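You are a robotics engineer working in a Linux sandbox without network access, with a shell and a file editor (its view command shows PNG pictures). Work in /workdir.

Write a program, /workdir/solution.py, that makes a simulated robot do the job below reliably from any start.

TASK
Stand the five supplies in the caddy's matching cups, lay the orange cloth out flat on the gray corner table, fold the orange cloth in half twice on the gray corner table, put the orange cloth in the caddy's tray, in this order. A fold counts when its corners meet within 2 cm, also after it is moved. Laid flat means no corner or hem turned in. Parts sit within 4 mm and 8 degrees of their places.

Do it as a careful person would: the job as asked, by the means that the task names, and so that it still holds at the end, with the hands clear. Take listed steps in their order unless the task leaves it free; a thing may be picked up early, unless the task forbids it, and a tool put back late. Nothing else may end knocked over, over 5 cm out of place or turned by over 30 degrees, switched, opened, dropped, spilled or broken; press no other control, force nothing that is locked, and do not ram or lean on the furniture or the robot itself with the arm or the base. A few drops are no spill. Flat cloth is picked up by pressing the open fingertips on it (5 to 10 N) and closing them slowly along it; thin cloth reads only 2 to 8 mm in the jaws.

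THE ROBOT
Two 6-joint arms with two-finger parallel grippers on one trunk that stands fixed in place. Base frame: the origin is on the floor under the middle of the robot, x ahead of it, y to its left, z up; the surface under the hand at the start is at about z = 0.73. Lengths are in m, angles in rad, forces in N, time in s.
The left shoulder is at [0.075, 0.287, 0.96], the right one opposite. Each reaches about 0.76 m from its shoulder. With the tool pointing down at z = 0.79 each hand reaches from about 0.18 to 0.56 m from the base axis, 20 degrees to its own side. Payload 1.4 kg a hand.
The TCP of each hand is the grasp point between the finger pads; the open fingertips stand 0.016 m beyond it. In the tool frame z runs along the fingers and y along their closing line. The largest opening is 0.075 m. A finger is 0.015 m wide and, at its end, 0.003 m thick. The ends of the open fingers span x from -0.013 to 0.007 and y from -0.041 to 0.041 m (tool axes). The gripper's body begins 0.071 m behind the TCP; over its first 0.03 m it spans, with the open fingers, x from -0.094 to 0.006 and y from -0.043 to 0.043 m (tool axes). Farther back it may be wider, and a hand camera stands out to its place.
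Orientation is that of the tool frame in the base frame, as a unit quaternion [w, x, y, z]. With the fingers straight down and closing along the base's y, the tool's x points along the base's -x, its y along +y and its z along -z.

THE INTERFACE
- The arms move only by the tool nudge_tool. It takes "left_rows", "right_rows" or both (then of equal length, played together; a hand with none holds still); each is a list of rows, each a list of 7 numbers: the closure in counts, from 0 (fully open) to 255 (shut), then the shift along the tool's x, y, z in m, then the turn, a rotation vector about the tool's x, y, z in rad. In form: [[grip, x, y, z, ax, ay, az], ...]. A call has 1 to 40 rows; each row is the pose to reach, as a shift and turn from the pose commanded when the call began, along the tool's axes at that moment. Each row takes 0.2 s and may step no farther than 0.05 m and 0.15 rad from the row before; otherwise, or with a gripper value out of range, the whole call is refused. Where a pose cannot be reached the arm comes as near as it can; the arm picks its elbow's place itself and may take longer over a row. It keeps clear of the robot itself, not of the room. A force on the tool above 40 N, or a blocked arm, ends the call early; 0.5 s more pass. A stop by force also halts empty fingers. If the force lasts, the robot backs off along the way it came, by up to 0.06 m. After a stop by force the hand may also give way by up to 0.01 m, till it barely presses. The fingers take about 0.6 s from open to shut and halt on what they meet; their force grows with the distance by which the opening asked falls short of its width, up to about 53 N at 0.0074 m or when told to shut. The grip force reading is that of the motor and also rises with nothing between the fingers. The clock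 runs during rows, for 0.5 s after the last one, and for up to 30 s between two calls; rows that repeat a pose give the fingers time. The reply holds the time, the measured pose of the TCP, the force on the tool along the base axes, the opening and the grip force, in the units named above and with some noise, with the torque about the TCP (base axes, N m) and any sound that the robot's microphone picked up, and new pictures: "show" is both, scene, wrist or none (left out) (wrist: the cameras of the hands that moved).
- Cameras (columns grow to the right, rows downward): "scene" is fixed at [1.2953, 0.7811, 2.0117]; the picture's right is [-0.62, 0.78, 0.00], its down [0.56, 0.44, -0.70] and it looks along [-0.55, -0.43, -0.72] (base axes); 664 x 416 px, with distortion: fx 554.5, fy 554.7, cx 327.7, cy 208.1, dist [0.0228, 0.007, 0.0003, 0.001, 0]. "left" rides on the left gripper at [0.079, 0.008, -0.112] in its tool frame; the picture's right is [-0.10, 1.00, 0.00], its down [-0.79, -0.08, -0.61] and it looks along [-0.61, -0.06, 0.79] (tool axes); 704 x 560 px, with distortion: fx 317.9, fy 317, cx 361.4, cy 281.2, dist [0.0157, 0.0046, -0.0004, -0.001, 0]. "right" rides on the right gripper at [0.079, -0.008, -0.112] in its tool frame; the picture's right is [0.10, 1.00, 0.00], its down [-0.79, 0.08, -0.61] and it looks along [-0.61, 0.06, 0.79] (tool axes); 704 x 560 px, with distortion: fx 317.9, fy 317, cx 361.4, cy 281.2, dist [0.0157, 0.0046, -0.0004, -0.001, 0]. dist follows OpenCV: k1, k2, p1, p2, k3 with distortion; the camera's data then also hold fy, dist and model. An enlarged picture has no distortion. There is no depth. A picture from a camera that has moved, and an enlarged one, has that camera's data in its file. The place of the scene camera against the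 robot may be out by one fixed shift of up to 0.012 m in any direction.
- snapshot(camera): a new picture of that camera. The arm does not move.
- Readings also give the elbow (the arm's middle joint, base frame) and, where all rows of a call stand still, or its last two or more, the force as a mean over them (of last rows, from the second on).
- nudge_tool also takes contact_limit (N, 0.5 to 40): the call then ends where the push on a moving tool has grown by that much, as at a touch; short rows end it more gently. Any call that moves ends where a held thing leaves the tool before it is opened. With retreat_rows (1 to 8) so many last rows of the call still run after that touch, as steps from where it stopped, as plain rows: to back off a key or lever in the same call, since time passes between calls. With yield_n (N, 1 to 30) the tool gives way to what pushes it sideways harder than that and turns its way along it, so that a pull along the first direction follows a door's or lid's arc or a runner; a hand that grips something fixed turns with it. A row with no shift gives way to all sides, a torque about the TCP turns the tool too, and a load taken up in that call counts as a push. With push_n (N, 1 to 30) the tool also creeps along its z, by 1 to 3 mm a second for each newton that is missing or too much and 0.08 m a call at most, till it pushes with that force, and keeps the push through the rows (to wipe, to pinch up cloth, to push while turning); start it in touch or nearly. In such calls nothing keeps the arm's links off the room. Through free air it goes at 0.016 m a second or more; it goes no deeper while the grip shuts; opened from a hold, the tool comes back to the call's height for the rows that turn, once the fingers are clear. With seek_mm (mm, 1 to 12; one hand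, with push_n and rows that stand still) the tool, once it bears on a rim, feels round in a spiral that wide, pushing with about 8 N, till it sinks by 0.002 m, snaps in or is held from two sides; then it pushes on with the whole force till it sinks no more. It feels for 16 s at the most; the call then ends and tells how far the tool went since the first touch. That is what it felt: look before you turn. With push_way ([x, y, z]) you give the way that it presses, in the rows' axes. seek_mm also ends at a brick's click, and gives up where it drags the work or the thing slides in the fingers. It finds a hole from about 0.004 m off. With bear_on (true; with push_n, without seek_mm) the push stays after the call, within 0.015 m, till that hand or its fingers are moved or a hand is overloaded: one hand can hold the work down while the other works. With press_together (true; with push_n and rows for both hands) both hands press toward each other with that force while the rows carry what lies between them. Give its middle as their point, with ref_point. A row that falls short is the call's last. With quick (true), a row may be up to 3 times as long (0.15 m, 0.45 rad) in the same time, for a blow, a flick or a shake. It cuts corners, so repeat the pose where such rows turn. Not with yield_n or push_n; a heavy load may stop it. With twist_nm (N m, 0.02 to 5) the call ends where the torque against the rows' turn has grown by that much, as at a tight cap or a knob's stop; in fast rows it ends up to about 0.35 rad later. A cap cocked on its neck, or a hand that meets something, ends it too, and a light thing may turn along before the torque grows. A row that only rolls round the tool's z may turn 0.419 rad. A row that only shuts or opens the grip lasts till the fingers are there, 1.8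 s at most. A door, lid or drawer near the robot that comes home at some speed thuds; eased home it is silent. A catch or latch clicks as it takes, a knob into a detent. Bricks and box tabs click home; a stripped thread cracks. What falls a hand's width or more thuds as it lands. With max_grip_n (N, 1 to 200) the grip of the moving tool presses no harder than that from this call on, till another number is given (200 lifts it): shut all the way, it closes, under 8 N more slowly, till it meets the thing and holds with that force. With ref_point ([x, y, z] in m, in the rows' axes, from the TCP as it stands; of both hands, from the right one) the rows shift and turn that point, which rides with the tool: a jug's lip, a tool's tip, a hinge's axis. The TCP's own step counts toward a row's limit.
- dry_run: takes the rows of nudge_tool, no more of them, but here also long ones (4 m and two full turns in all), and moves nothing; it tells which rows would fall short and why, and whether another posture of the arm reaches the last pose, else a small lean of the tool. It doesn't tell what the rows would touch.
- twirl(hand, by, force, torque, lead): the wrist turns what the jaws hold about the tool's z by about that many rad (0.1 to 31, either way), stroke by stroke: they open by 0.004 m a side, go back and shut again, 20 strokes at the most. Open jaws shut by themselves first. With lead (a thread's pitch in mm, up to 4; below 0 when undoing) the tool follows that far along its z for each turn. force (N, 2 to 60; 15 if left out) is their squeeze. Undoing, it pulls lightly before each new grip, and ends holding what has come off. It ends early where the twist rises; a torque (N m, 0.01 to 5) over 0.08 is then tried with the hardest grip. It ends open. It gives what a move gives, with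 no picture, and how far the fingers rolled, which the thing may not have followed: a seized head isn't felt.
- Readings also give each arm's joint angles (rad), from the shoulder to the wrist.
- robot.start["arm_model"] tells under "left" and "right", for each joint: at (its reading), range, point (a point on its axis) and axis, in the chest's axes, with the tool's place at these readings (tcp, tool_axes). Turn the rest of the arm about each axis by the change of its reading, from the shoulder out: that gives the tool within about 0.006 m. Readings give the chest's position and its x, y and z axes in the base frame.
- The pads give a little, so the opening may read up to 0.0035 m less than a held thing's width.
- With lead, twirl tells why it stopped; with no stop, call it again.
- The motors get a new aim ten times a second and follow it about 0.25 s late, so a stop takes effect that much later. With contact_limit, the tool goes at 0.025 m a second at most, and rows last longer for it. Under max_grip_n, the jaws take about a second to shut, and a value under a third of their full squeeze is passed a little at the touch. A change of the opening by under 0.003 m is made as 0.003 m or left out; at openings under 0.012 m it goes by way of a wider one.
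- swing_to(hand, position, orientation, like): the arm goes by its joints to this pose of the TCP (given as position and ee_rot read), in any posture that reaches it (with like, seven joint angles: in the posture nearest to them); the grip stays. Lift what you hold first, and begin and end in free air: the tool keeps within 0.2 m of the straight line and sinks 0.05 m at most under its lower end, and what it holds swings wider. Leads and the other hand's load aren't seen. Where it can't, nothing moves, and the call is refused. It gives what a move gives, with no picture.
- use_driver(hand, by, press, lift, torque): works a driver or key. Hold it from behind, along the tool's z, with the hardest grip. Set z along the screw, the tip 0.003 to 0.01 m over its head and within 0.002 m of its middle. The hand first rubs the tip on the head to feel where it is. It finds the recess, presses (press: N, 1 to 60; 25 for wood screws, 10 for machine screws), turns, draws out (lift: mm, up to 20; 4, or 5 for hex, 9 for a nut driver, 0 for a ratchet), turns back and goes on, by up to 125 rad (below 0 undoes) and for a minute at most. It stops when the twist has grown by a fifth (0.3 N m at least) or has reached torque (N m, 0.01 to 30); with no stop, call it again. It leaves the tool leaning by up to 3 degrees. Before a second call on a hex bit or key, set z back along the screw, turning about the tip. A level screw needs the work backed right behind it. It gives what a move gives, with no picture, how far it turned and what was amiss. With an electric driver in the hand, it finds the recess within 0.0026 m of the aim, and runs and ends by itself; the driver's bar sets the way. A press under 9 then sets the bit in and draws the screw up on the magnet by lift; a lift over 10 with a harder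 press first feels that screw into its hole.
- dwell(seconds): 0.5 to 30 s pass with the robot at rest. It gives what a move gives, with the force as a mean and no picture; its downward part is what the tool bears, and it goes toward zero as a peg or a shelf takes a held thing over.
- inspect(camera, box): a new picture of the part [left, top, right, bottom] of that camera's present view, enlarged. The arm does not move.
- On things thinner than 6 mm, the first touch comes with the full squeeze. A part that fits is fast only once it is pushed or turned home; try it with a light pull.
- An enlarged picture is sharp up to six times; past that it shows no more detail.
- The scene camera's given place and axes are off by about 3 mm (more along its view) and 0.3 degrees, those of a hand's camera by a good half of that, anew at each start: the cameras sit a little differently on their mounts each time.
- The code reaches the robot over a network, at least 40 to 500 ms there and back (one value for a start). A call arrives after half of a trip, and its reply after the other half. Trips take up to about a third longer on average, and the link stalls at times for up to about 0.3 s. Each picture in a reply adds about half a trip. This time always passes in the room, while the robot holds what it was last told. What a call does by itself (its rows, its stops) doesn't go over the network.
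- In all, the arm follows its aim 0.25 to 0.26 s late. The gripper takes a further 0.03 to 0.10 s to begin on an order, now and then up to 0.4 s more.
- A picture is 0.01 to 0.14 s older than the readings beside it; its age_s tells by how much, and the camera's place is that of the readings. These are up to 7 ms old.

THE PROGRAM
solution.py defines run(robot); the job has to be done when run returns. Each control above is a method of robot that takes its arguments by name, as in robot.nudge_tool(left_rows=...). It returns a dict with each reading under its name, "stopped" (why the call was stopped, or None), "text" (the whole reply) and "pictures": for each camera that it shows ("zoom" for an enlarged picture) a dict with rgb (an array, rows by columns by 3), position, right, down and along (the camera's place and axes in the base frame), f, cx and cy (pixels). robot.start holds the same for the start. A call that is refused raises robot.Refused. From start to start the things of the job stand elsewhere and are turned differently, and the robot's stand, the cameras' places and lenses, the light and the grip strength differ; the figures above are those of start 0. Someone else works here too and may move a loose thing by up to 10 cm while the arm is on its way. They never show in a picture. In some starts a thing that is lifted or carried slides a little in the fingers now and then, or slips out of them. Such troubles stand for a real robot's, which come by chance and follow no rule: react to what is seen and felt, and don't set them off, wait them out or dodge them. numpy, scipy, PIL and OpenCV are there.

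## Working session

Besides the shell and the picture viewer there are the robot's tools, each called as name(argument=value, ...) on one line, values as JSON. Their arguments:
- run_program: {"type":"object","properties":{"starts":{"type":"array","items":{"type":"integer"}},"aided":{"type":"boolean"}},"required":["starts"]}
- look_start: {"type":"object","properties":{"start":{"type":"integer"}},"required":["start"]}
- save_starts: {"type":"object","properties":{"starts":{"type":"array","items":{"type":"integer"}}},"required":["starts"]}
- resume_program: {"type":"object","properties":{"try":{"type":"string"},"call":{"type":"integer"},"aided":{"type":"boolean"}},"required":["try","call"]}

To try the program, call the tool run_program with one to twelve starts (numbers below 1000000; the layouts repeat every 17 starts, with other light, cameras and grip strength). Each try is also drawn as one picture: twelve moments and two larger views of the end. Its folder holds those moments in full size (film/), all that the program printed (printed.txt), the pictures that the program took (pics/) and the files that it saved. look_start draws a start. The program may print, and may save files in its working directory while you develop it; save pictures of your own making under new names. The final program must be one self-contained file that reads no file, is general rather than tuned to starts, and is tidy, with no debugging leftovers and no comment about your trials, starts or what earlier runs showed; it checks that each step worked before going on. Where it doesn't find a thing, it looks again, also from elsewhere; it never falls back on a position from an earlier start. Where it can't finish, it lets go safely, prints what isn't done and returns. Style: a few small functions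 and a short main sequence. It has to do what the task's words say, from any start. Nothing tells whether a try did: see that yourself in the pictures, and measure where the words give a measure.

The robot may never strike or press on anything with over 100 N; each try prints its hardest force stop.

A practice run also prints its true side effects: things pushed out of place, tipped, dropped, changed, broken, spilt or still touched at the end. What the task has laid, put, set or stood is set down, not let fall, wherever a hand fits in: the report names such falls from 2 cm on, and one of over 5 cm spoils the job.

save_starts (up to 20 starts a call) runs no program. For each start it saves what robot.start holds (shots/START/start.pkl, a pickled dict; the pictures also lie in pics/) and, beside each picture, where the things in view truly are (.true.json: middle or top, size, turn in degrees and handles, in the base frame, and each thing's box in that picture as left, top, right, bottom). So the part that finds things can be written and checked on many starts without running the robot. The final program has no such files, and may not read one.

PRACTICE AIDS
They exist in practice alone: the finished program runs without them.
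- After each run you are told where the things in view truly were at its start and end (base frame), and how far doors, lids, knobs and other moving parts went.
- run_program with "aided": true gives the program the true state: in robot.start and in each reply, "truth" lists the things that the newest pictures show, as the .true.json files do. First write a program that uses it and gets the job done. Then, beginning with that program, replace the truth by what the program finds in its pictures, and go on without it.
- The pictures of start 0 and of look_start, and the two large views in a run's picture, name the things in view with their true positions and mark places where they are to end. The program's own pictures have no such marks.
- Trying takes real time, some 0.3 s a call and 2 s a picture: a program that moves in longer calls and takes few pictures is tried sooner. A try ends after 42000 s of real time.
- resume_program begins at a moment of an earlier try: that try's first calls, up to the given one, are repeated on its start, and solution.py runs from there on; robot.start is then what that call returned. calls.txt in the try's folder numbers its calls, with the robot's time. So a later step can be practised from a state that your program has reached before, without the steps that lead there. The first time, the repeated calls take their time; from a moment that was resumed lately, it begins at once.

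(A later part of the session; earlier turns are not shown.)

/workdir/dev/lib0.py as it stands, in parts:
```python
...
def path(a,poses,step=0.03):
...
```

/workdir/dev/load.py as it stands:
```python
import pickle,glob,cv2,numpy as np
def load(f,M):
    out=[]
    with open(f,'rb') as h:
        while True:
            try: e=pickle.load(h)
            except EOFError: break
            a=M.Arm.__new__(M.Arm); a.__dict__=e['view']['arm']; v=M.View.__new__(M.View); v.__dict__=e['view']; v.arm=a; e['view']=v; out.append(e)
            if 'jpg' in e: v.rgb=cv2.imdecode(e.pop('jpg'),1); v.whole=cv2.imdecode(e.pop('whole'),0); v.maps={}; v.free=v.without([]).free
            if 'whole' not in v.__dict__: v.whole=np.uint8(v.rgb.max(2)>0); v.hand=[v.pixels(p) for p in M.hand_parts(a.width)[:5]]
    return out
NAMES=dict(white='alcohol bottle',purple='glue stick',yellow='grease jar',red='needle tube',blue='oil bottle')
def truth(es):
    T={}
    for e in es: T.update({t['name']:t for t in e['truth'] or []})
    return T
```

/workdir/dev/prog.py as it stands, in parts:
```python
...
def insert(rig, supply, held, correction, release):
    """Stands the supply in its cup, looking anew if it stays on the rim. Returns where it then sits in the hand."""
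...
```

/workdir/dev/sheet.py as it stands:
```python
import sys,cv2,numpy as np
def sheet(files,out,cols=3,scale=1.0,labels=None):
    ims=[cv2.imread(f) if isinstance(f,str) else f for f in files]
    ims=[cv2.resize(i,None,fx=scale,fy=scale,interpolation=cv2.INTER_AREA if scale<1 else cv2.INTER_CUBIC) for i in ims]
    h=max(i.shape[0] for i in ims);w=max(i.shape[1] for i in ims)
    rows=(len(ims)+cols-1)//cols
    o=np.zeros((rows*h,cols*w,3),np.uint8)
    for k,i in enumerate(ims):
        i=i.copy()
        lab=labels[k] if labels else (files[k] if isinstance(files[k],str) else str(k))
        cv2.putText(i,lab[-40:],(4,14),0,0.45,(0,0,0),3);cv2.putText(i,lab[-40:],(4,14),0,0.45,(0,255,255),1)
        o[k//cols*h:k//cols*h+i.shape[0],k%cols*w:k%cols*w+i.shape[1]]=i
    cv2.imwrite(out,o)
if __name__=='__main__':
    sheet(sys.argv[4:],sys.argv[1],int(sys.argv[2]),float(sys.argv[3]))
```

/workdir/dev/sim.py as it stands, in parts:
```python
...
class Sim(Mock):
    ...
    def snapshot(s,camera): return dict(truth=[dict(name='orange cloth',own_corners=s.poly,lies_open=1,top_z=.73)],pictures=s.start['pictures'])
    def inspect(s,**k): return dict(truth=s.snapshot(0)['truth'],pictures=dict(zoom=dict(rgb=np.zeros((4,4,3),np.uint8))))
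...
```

View /workdir/dev/s1.png

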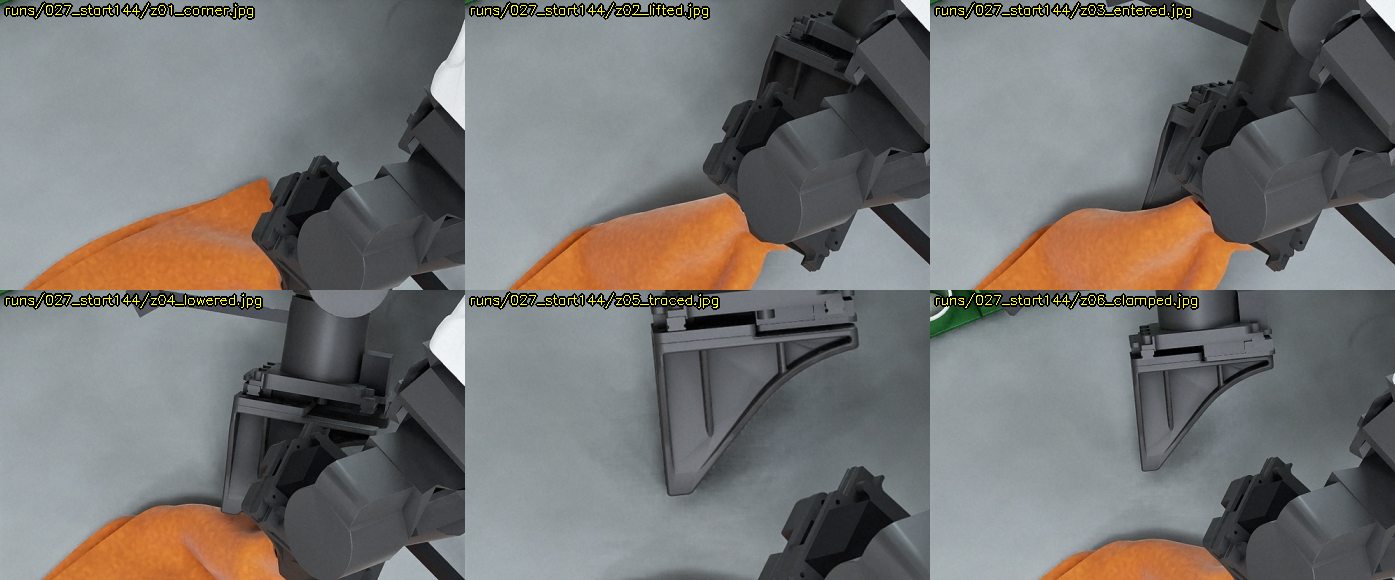

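```bash
cd /workdir; cat dev/w5.py; python - <<'E'
import sys; sys.path.insert(0,'dev')
import prog as M, numpy as np
from load import load
np.set_printoptions(suppress=True,precision=3,linewidth=200)
for i,e in enumerate(load('runs/027_start144/views.pkl',M)):
    t=[t for t in e['truth'] or [] if 'orange' in t['name']]; v=e['view']; p,a=v.pose
    print(i,e['t'],v.arm.side,(p+a@[-.004,0,.016]).round(3),v.arm.width,t and t[0]['own_corners'])
E
sed -n '22,45p' runs/027_start144/trace.txt | cut -c1-260
```

```text
import sys; sys.path[:0]=['dev']
import prog as M; from prog import *; from load import *
# usage: cols x0,y0,x1,y1 run:index,index...
ims=[]; x0,y0,x1,y1=map(int,sys.argv[2].split(','))
for a in sys.argv[3:]:
    d,idx=a.split(':',1); es=load(f'runs/{d}/views.pkl',M); L=open(f'runs/{d}/log.txt').read().split('\n')
    for spec in idx.split(','):
        word,n,k=spec.split('/'); T=[float(l.split()[0]) for l in L if len(l.split())>1 and l.split()[1]==word][int(n)]; j=max(i for i,e in enumerate(es) if e['t']<=T+.5)+int(k); e=es[j]
        v=e['view']; im=v.rgb.copy(); t=next((t for t in e['truth'] or [] if t['name']=='orange cloth'),None)
        if t:
            for i,p in enumerate(v.project(np.array(t['own_corners']))): cv2.circle(im,tuple(np.clip(p,-999,2000).round().astype(int).tolist()),4,[(255,0,255),(0,255,0),(0,0,255),(0,255,255)][i],1)
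        im=im[y0:y1,x0:x1].copy(); cv2.putText(im,f"{d[9:]} {v.arm.side[0]} {e['t']:.0f}",(3,14),0,.5,(255,255,0),1); ims.append(im)
n=int(sys.argv[1]); ims+=[ims[0]*0]*(-len(ims)%n); im=np.vstack([np.hstack(ims[i:i+n]) for i in range(0,len(ims),n)]); s=min(1.5,1400/im.shape[1])
cv2.imwrite('dev/s1.png',cv2.resize(im,None,fx=s,fy=s,interpolation=cv2.INTER_AREA)[...,::-1])
0 121.3 left [0.292 0.342 1.002] 0.0 [[0.278, 0.381, 0.731], [0.287, 0.078, 0.732], [0.289, 0.075, 0.731], [0.287, 0.377, 0.731]]
1 125.6 left [0.227 0.228 1.004] 0.0 [[0.278, 0.381, 0.731], [0.287, 0.078, 0.732], [0.289, 0.075, 0.731], [0.287, 0.377, 0.731]]
2 147.0 left [0.421 0.361 0.973] 0.0 [[0.364, 0.113, 0.731], [0.664, 0.134, 0.732], [0.667, 0.137, 0.731], [0.367, 0.123, 0.731]]
3 150.9 left [0.378 0.189 1.002] 0.0 [[0.364, 0.113, 0.731], [0.664, 0.134, 0.732], [0.667, 0.137, 0.731], [0.367, 0.123, 0.731]]
4 156.8 left [0.371 0.253 0.872] 0.0 [[0.364, 0.113, 0.731], [0.664, 0.134, 0.732], [0.667, 0.137, 0.731], [0.367, 0.123, 0.731]]
5 178.1 right [0.323 0.145 0.811] 0.06 [[0.357, 0.145, 0.732], [0.66, 0.139, 0.732], [0.663, 0.142, 0.731], [0.366, 0.15, 0.731]]
6 184.0 right [0.325 0.146 0.761] 0.06 [[0.36, 0.206, 0.75], [0.636, 0.15, 0.733], [0.64, 0.153, 0.731], [0.368, 0.203, 0.741]]
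7 187.0 right [0.399 0.172 0.765] 0.06 [[0.378, 0.214, 0.747], [0.636, 0.15, 0.733], [0.64, 0.153, 0.731], [0.391, 0.217, 0.737]]
8 190.0 right [0.395 0.172 0.759] 0.06 [[0.383, 0.222, 0.731], [0.637, 0.15, 0.733], [0.64, 0.153, 0.731], [0.392, 0.216, 0.731]]
9 196.0 right [0.388 0.098 0.743] 0.0198 [[0.383, 0.222, 0.731], [0.637, 0.15, 0.733], [0.64, 0.153, 0.731], [0.392, 0.216, 0.731]]
10 200.4 right [0.389 0.1   0.751] 0.0 [[0.383, 0.222, 0.731], [0.637, 0.15, 0.733], [0.64, 0.153, 0.731], [0.392, 0.216, 0.731]]
11 206.0 left [0.302 0.242 0.866] 0.003 [[0.28, 0.263, 0.81], [0.461, 0.176, 0.733], [0.465, 0.179, 0.731], [0.287, 0.256, 0.773]]
12 206.8 right [0.293 0.096 0.872] 0.0 [[0.281, 0.263, 0.809], [0.461, 0.176, 0.733], [0.465, 0.179, 0.731], [0.287, 0.256, 0.773]]
13 211.1 left [0.383 0.344 0.796] 0.003 [[0.328, 0.323, 0.758], [0.442, 0.173, 0.732], [0.447, 0.175, 0.731], [0.317, 0.298, 0.754]]
14 211.9 right [0.398 0.196 0.794] 0.0 [[0.328, 0.323, 0.758], [0.442, 0.173, 0.732], [0.447, 0.175, 0.731], [0.317, 0.298, 0.754]]
15 216.8 right [0.428 0.192 0.739] 0.0 [[0.344, 0.311, 0.75], [0.439, 0.171, 0.736], [0.444, 0.172, 0.731], [0.332, 0.299, 0.753]]
16 225.0 right [0.43  0.194 0.748] 0.016 [[0.357, 0.316, 0.746], [0.438, 0.168, 0.733], [0.443, 0.17, 0.731], [0.34, 0.304, 0.75]]
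22 162.6 {'left_rows': 1} | l [0.375 0.248 0.757] q[-0.07  0.43  2.5  -0.25  0.94 -0.82] w0.0559 F[-0.3, 0.2, 1.8] 
23 163.8 {'left_rows': 3} | l [0.379 0.248 0.751] q[-0.07  0.47  2.5  -0.3   0.94 -0.82] w0.0559 F[-1.6, 0.0, 3.9] 
24 165.1 {'left_rows': 4} | l [0.38  0.249 0.748] q[-0.07  0.47  2.51 -0.33  0.95 -0.82] w0.0559 F[-2.8, 1.3, 12.2] 
25 169.0 {'max_grip_n': 25, 'left_rows': 1} | l [0.387 0.252 0.749] q[-0.07  0.48  2.51 -0.37  0.98 -0.82] w0.0038 F[0.0, 1.3, 10.0] 
26 170.4 {'left_rows': 4} | l [0.388 0.251 0.751] q[-0.07  0.47  2.5  -0.34  0.96 -0.82] w0.0034 F[-2.2, 0.7, 3.9] 
27 171.3 {'max_grip_n': 200, 'left_rows': 2} | l [0.388 0.251 0.751] q[-0.07  0.47  2.5  -0.35  0.96 -0.82] w0.0034 F[0.6, 0.5, 2.7] 
28 177.3 {'right_rows': 26} | r [0.315 0.135 0.822] q[ 1.28  0.74  1.78 -0.06  2.09 -1.03] w0.06 F[-0.3, 0.4, 2.0] 
29 178.1 {'show': 'wrist', 'right_rows': 1} | r [0.315 0.135 0.822] q[ 1.28  0.74  1.78 -0.06  2.09 -1.03] w0.06 F[0.0, 0.0, 1.0] 
30 180.5 {'left_rows': 9} | l [0.381 0.239 0.828] q[-0.04  0.19  2.37  0.16  0.95 -0.8 ] w0.003 F[1.7, 1.0, -2.9] 
31 181.7 {'right_rows': 3} | r [0.315 0.132 0.771] q[ 1.28  0.87  1.78 -0.18  2.09 -1.04] w0.06 F[-0.7, -3.3, 2.6] 
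32 182.4 {'right_rows': 1} | r [0.317 0.134 0.77 ] q[ 1.28  0.88  1.77 -0.19  2.09 -1.05] w0.06 F[-1.3, -2.6, 1.8] 
33 183.2 {'right_rows': 1} | r [0.317 0.137 0.772] q[ 1.28  0.88  1.77 -0.2   2.09 -1.05] w0.06 F[-0.9, -1.0, 0.9] 
34 184.0 {'show': 'wrist', 'right_rows': 1} | r [0.317 0.137 0.772] q[ 1.28  0.88  1.77 -0.2   2.09 -1.05] w0.06 F[-0.2, -1.3, -0.3] 
35 186.1 {'right_rows': 7} | r [0.39  0.163 0.775] q[ 1.15  1.    1.5  -0.13  2.01 -1.16] w0.06 F[-2.1, -4.0, 0.8] 
36 187.0 {'show': 'wrist', 'right_rows': 1} | r [0.39  0.163 0.775] q[ 1.15  1.    1.5  -0.13  2.01 -1.16] w0.06 F[-3.0, -3.5, 1.0] 
37 189.2 {'right_rows': 7, 'left_rows': 7} | l [0.393 0.252 0.789] q[-0.08  0.34  2.42 -0.09  0.94 -0.82] w0.003 F[0.4, -0.6, 2.0] | r [0.39 0.16 0.77] q[ 1.09  0.94  1.71 -0.37  1.77 -1.41] w0.06 F[-1.5, 3.9, -0.9] 
38 190.0 {'show': 'wrist', 'right_rows': 1} | r [0.39 0.16 0.77] q[ 1.09  0.94  1.71 -0.37  1.77 -1.41] w0.06 F[0.4, 3.7, -0.4] 
39 192.3 {'right_rows': 8} | r [0.391 0.1   0.769] q[ 0.92  0.79  2.04 -0.52  1.4  -1.76] w0.06 F[1.1, 3.8, -1.4] 
40 193.6 {'right_rows': 4} | r [0.385 0.081 0.755] q[ 0.91  0.8   2.11 -0.58  1.4  -1.76] w0.0198 F[0.0, 1.4, 2.6] 
41 194.4 {'right_rows': 1} | r [0.386 0.083 0.753] q[ 0.91  0.81  2.11 -0.62  1.4  -1.76] w0.0198 F[-2.7, -2.6, 5.6] 
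42 195.2 {'right_rows': 1} | r [0.387 0.084 0.754] q[ 0.91  0.82  2.11 -0.63  1.4  -1.76] w0.0198 F[-2.0, -2.0, 3.8] 
43 196.0 {'show': 'wrist', 'right_rows': 1} | r [0.386 0.085 0.754] q[ 0.92  0.82  2.11 -0.63  1.4  -1.76] w0.0198 F[-2.3, -2.8, 3.9] 
44 198.4 {'right_rows': 4} | r [0.387 0.087 0.752] q[ 0.92  0.83  2.1  -0.63  1.39 -1.76] w0.0 F[-0.5, -1.9, 2.1] 
45 199.6 {'right_rows': 3} | r [0.387 0.087 0.762] q[ 0.92  0.79  2.1  -0.58  1.39 -1.76] w0.0 F[1.2, 0.8, -2.7] 
```

```bash
cd /workdir; python dev/sheet.py dev/s1.png 3 0.7 runs/026_start{54,144,72,126,180,36}/z*_fold2.jpg runs/025_start{54,126,198}/z*_fold2.jpg
```

```text
(no output)
```

View /workdir/dev/s1.png

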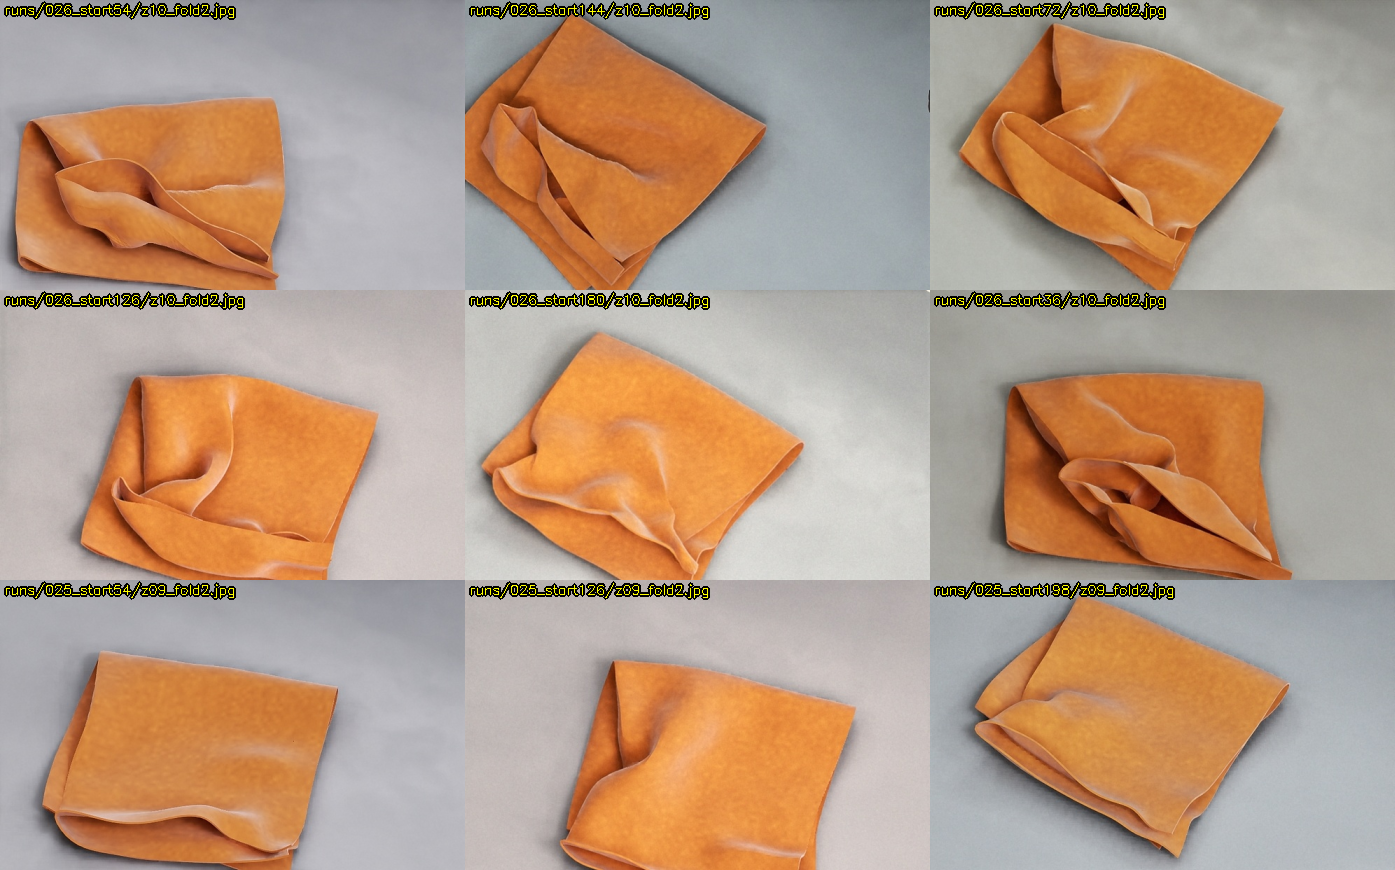

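```bash
cd /workdir; ls -l --time-style=full-iso solution.py runs/027_start144/{solution.py,z01*,z12*,film.png} | awk '{print $7,$9}'; for s in 54 144 72; do grep fold2 runs/026_start$s/log.txt; t=$(grep fold2 runs/026_start$s/log.txt | cut -d' ' -f1); awk -v t=$t '$2>t-3 && $2<t+2' runs/026_start$s/calls.txt; done
```

```text
00:00:00.000000000 runs/027_start144/film.png
10:32:08.503349408 runs/027_start144/solution.py
10:48:45.993524184 runs/027_start144/z01_corner.jpg
11:01:35.208498460 runs/027_start144/z12_fold2.jpg
10:30:32.632260055 solution.py
251 fold2 =26 [[4,7,1],[6,-6,1],[-1,4,16],[-9,-6,20]] top 42
166 251.4 s nudge_tool
167 251.4 s inspect
168 251.6 s inspect
169 251.8 s dry_run
228 fold2 =32 [[5,12,1],[17,-7,1],[-10,1,18],[-11,-4,18]] top 49
146 227.9 s nudge_tool
147 228.0 s inspect
148 228.1 s inspect
149 228.2 s dry_run
278 fold2 =38 [[10,4,1],[9,-8,1],[-14,2,31],[-5,1,25]] top 36
149 278.2 s nudge_tool
150 278.6 s inspect
151 279.1 s inspect
152 279.6 s dry_run
```

```bash
cd /workdir; cat > solution.py <<'E'
import time
def run(robot):
    open('a.txt','w').write('a'); print(time.time()); robot.dwell(seconds=3); print(time.time()); open('b.txt','w').write('b')
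    robot.snapshot(camera='left'); print(time.time()); open('c.txt','w').write('c'); robot.inspect(camera='scene',box=[200,100,330,180]); print(time.time()); open('d.txt','w').write('d')
E
```

```text
(no output)
```

resume_program(try="026_start144", call=71)

```text
start 144: the program ran to its end; ended at 121 s after 3 calls; force stops 0; side effects: none; picture: runs/028_start144/film.png
truly, at the start (base frame, m): green caddy middle [0.349, -0.195, 0.742], turned -96.0 degrees; alcohol bottle middle [0.386, -0.565, 0.783], turned 32.0 degrees; glue stick middle [0.22, -0.447, 0.778], turned -90.0 degrees; grease jar middle [0.182, -0.56, 0.758], turned 28.0 degrees; needle tube middle [0.295, -0.487, 0.773], turned -90.0 degrees; oil bottle middle [0.295, -0.611, 0.74], turned 4.0 degrees; orange cloth middle [0.526, 0.305, 0.73], its own corners [[0.389, 0.48, 0.731], [0.354, 0.179, 0.731], [0.655, 0.138, 0.731], [0.662, 0.41, 0.674]], 100% lying open; gray corner table top [0.42, -0.191, 0.73], turned -90.0 degrees; caddy's tray top [0.315, -0.191, 0.734], turned -96.0 degrees; supplies board middle [0.295, -0.487, 0.736], turned -90.0 degrees; teal t-shirt middle [0.493, -0.696, 0.772], its own corners (two of the hem, then the upper outer ends) [[0.398, -0.706, 0.732], [0.515, -0.683, 0.731], [0.399, -0.77, 0.74], [0.417, -0.633, 0.733]], the middle of its top edge [0.577, -0.749, 0.74], 11% lying open
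truly, at the end (base frame, m): green caddy middle [0.349, -0.195, 0.742], turned -96.0 degrees; alcohol bottle middle [0.386, -0.565, 0.783], turned 32.0 degrees; glue stick middle [0.22, -0.447, 0.778], turned -90.0 degrees; grease jar middle [0.182, -0.56, 0.758], turned 28.0 degrees; needle tube middle [0.295, -0.487, 0.773], turned -90.0 degrees; oil bottle middle [0.295, -0.611, 0.74], turned 4.0 degrees; orange cloth middle [0.357, 0.226, 0.732], its own corners [[0.278, 0.381, 0.731], [0.287, 0.078, 0.732], [0.289, 0.075, 0.731], [0.287, 0.377, 0.731]], 54% lying open; gray corner table top [0.42, -0.191, 0.73], turned -90.0 degrees; caddy's tray top [0.315, -0.191, 0.734], turned -96.0 degrees; supplies board middle [0.295, -0.487, 0.736], turned -90.0 degrees; teal t-shirt middle [0.493, -0.696, 0.772], its own corners (two of the hem, then the upper outer ends) [[0.398, -0.706, 0.732], [0.515, -0.683, 0.731], [0.399, -0.77, 0.74], [0.417, -0.633, 0.733]], the middle of its top edge [0.577, -0.749, 0.74], 11% lying open
1798542838.3173125
1798542846.2103865
1798542848.6876712
1798542850.107276
```

resume_program(try="026_start144", call=71)

```text
start 144: the program ran to its end; ended at 121 s after 3 calls; force stops 0; side effects: none; picture: runs/029_start144/film.png
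truly, at the start (base frame, m): green caddy middle [0.349, -0.195, 0.742], turned -96.0 degrees; alcohol bottle middle [0.386, -0.565, 0.783], turned 32.0 degrees; glue stick middle [0.22, -0.447, 0.778], turned -90.0 degrees; grease jar middle [0.182, -0.56, 0.758], turned 28.0 degrees; needle tube middle [0.295, -0.487, 0.773], turned -90.0 degrees; oil bottle middle [0.295, -0.611, 0.74], turned 4.0 degrees; orange cloth middle [0.526, 0.305, 0.73], its own corners [[0.389, 0.48, 0.731], [0.354, 0.179, 0.731], [0.655, 0.138, 0.731], [0.662, 0.41, 0.674]], 100% lying open; gray corner table top [0.42, -0.191, 0.73], turned -90.0 degrees; caddy's tray top [0.315, -0.191, 0.734], turned -96.0 degrees; supplies board middle [0.295, -0.487, 0.736], turned -90.0 degrees; teal t-shirt middle [0.493, -0.696, 0.772], its own corners (two of the hem, then the upper outer ends) [[0.398, -0.706, 0.732], [0.515, -0.683, 0.731], [0.399, -0.77, 0.74], [0.417, -0.633, 0.733]], the middle of its top edge [0.577, -0.749, 0.74], 11% lying open
truly, at the end (base frame, m): green caddy middle [0.349, -0.195, 0.742], turned -96.0 degrees; alcohol bottle middle [0.386, -0.565, 0.783], turned 32.0 degrees; glue stick middle [0.22, -0.447, 0.778], turned -90.0 degrees; grease jar middle [0.182, -0.56, 0.758], turned 28.0 degrees; needle tube middle [0.295, -0.487, 0.773], turned -90.0 degrees; oil bottle middle [0.295, -0.611, 0.74], turned 4.0 degrees; orange cloth middle [0.357, 0.226, 0.732], its own corners [[0.278, 0.381, 0.731], [0.287, 0.078, 0.732], [0.289, 0.075, 0.731], [0.287, 0.377, 0.731]], 54% lying open; gray corner table top [0.42, -0.191, 0.73], turned -90.0 degrees; caddy's tray top [0.315, -0.191, 0.734], turned -96.0 degrees; supplies board middle [0.295, -0.487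, 0.736], turned -90.0 degrees; teal t-shirt middle [0.493, -0.696, 0.772], its own corners (two of the hem, then the upper outer ends) [[0.398, -0.706, 0.732], [0.515, -0.683, 0.731], [0.399, -0.77, 0.74], [0.417, -0.633, 0.733]], the middle of its top edge [0.577, -0.749, 0.74], 11% lying open
1798542907.3312535
1798542916.1753187
1798542918.784657
1798542920.1576455
```

```bash
cd /workdir; ls -l --time-style=full-iso runs/02[89]*/{solution.py,?.txt} | awk '{print $7,$9}'; cat runs/02[89]*/printed.txt
```

```text
11:13:58.317294441 runs/028_start144/a.txt
11:14:06.210498083 runs/028_start144/b.txt
11:14:08.687886231 runs/028_start144/c.txt
11:14:10.107476697 runs/028_start144/d.txt
11:13:47.218354273 runs/028_start144/solution.py
11:15:07.331235212 runs/029_start144/a.txt
11:15:16.175418747 runs/029_start144/b.txt
11:15:18.784815469 runs/029_start144/c.txt
11:15:20.157818315 runs/029_start144/d.txt
11:14:55.196393405 runs/029_start144/solution.py
1798542838.3173125
1798542846.2103865
1798542848.6876712
1798542850.107276
1798542907.3312535
1798542916.1753187
1798542918.784657
1798542920.1576455
```

```bash
cd /workdir; ls; ls dev src runs | head -150; wc -l src/*.py
```

```text
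dev
pics
runs
shots
solution.py
src
start0
dev:
base17.py
base18.py
base19.py
base20.py
bld.sh
cal.pkl
core.py
dbg.py
exp1.py
exp10.py
exp11.py
exp12.py
exp13.py
exp14.py
exp15.py
exp16.py
exp17.py
exp18.py
exp19.py
exp2.py
exp20.py
exp3.py
exp4.py
exp5.py
exp6.py
exp7.py
exp8.py
exp9.py
fit3.pkl
free3.pkl
g1.py
lib0.py
lint.py
load.py
m1.py
m10.py
m11.py
m12.py
m2.py
m3.py
m4.py
m5.py
m6.py
m7.py
m8.py
m9.py
mk.sh
mock.py
ortho.py
prog.py
s1.png
s2.png
sheet.py
sim.py
state.py
sup.py
t1.py
t2.py
u1.py
u2.py
u3.py
u4.py
u5.py
u6.py
u7.py
u8.py
u9.py
v1.py
v2.py
v3.py
v4.py
v5.py
w1.py
w2.py
w3.py
w4.py
w5.py
x1.py
x10.py
x2.py
x3.py
x4.py
x5.py
x6.py
x7.py
x8.py
x9.py
y1.py

runs:
002_start0
003_start0
004_start7
005_start1
005_start11
005_start2
005_start5
006_start20
006_start3
006_start37
006_start54
006_start71
006_start88
007_start3
008_start3
009_start3
010_start20
010_start3
010_start37
010_start54
010_start71
010_start88
011_start20
011_start3
011_start37
011_start54
011_start71
011_start88
012_start0
013_start10
013_start11
013_start13
013_start14
013_start15
013_start2
013_start3
013_start4
013_start5
013_start6
013_start8
013_start9
014_start0
015_start1
015_start17
015_start22
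015_start4
015_start51
015_start67
015_start71
015_start8
016_start1
016_start4
016_start51
016_start67
016_start8
017_start1
017_start104
017_start153
017_start171
  570 src/a_base.py
  162 src/b_find.py
  109 src/c_plan.py
  241 src/d_supplies.py
   59 src/e_see.py
  129 src/f_cloth.py
 1270 total
```

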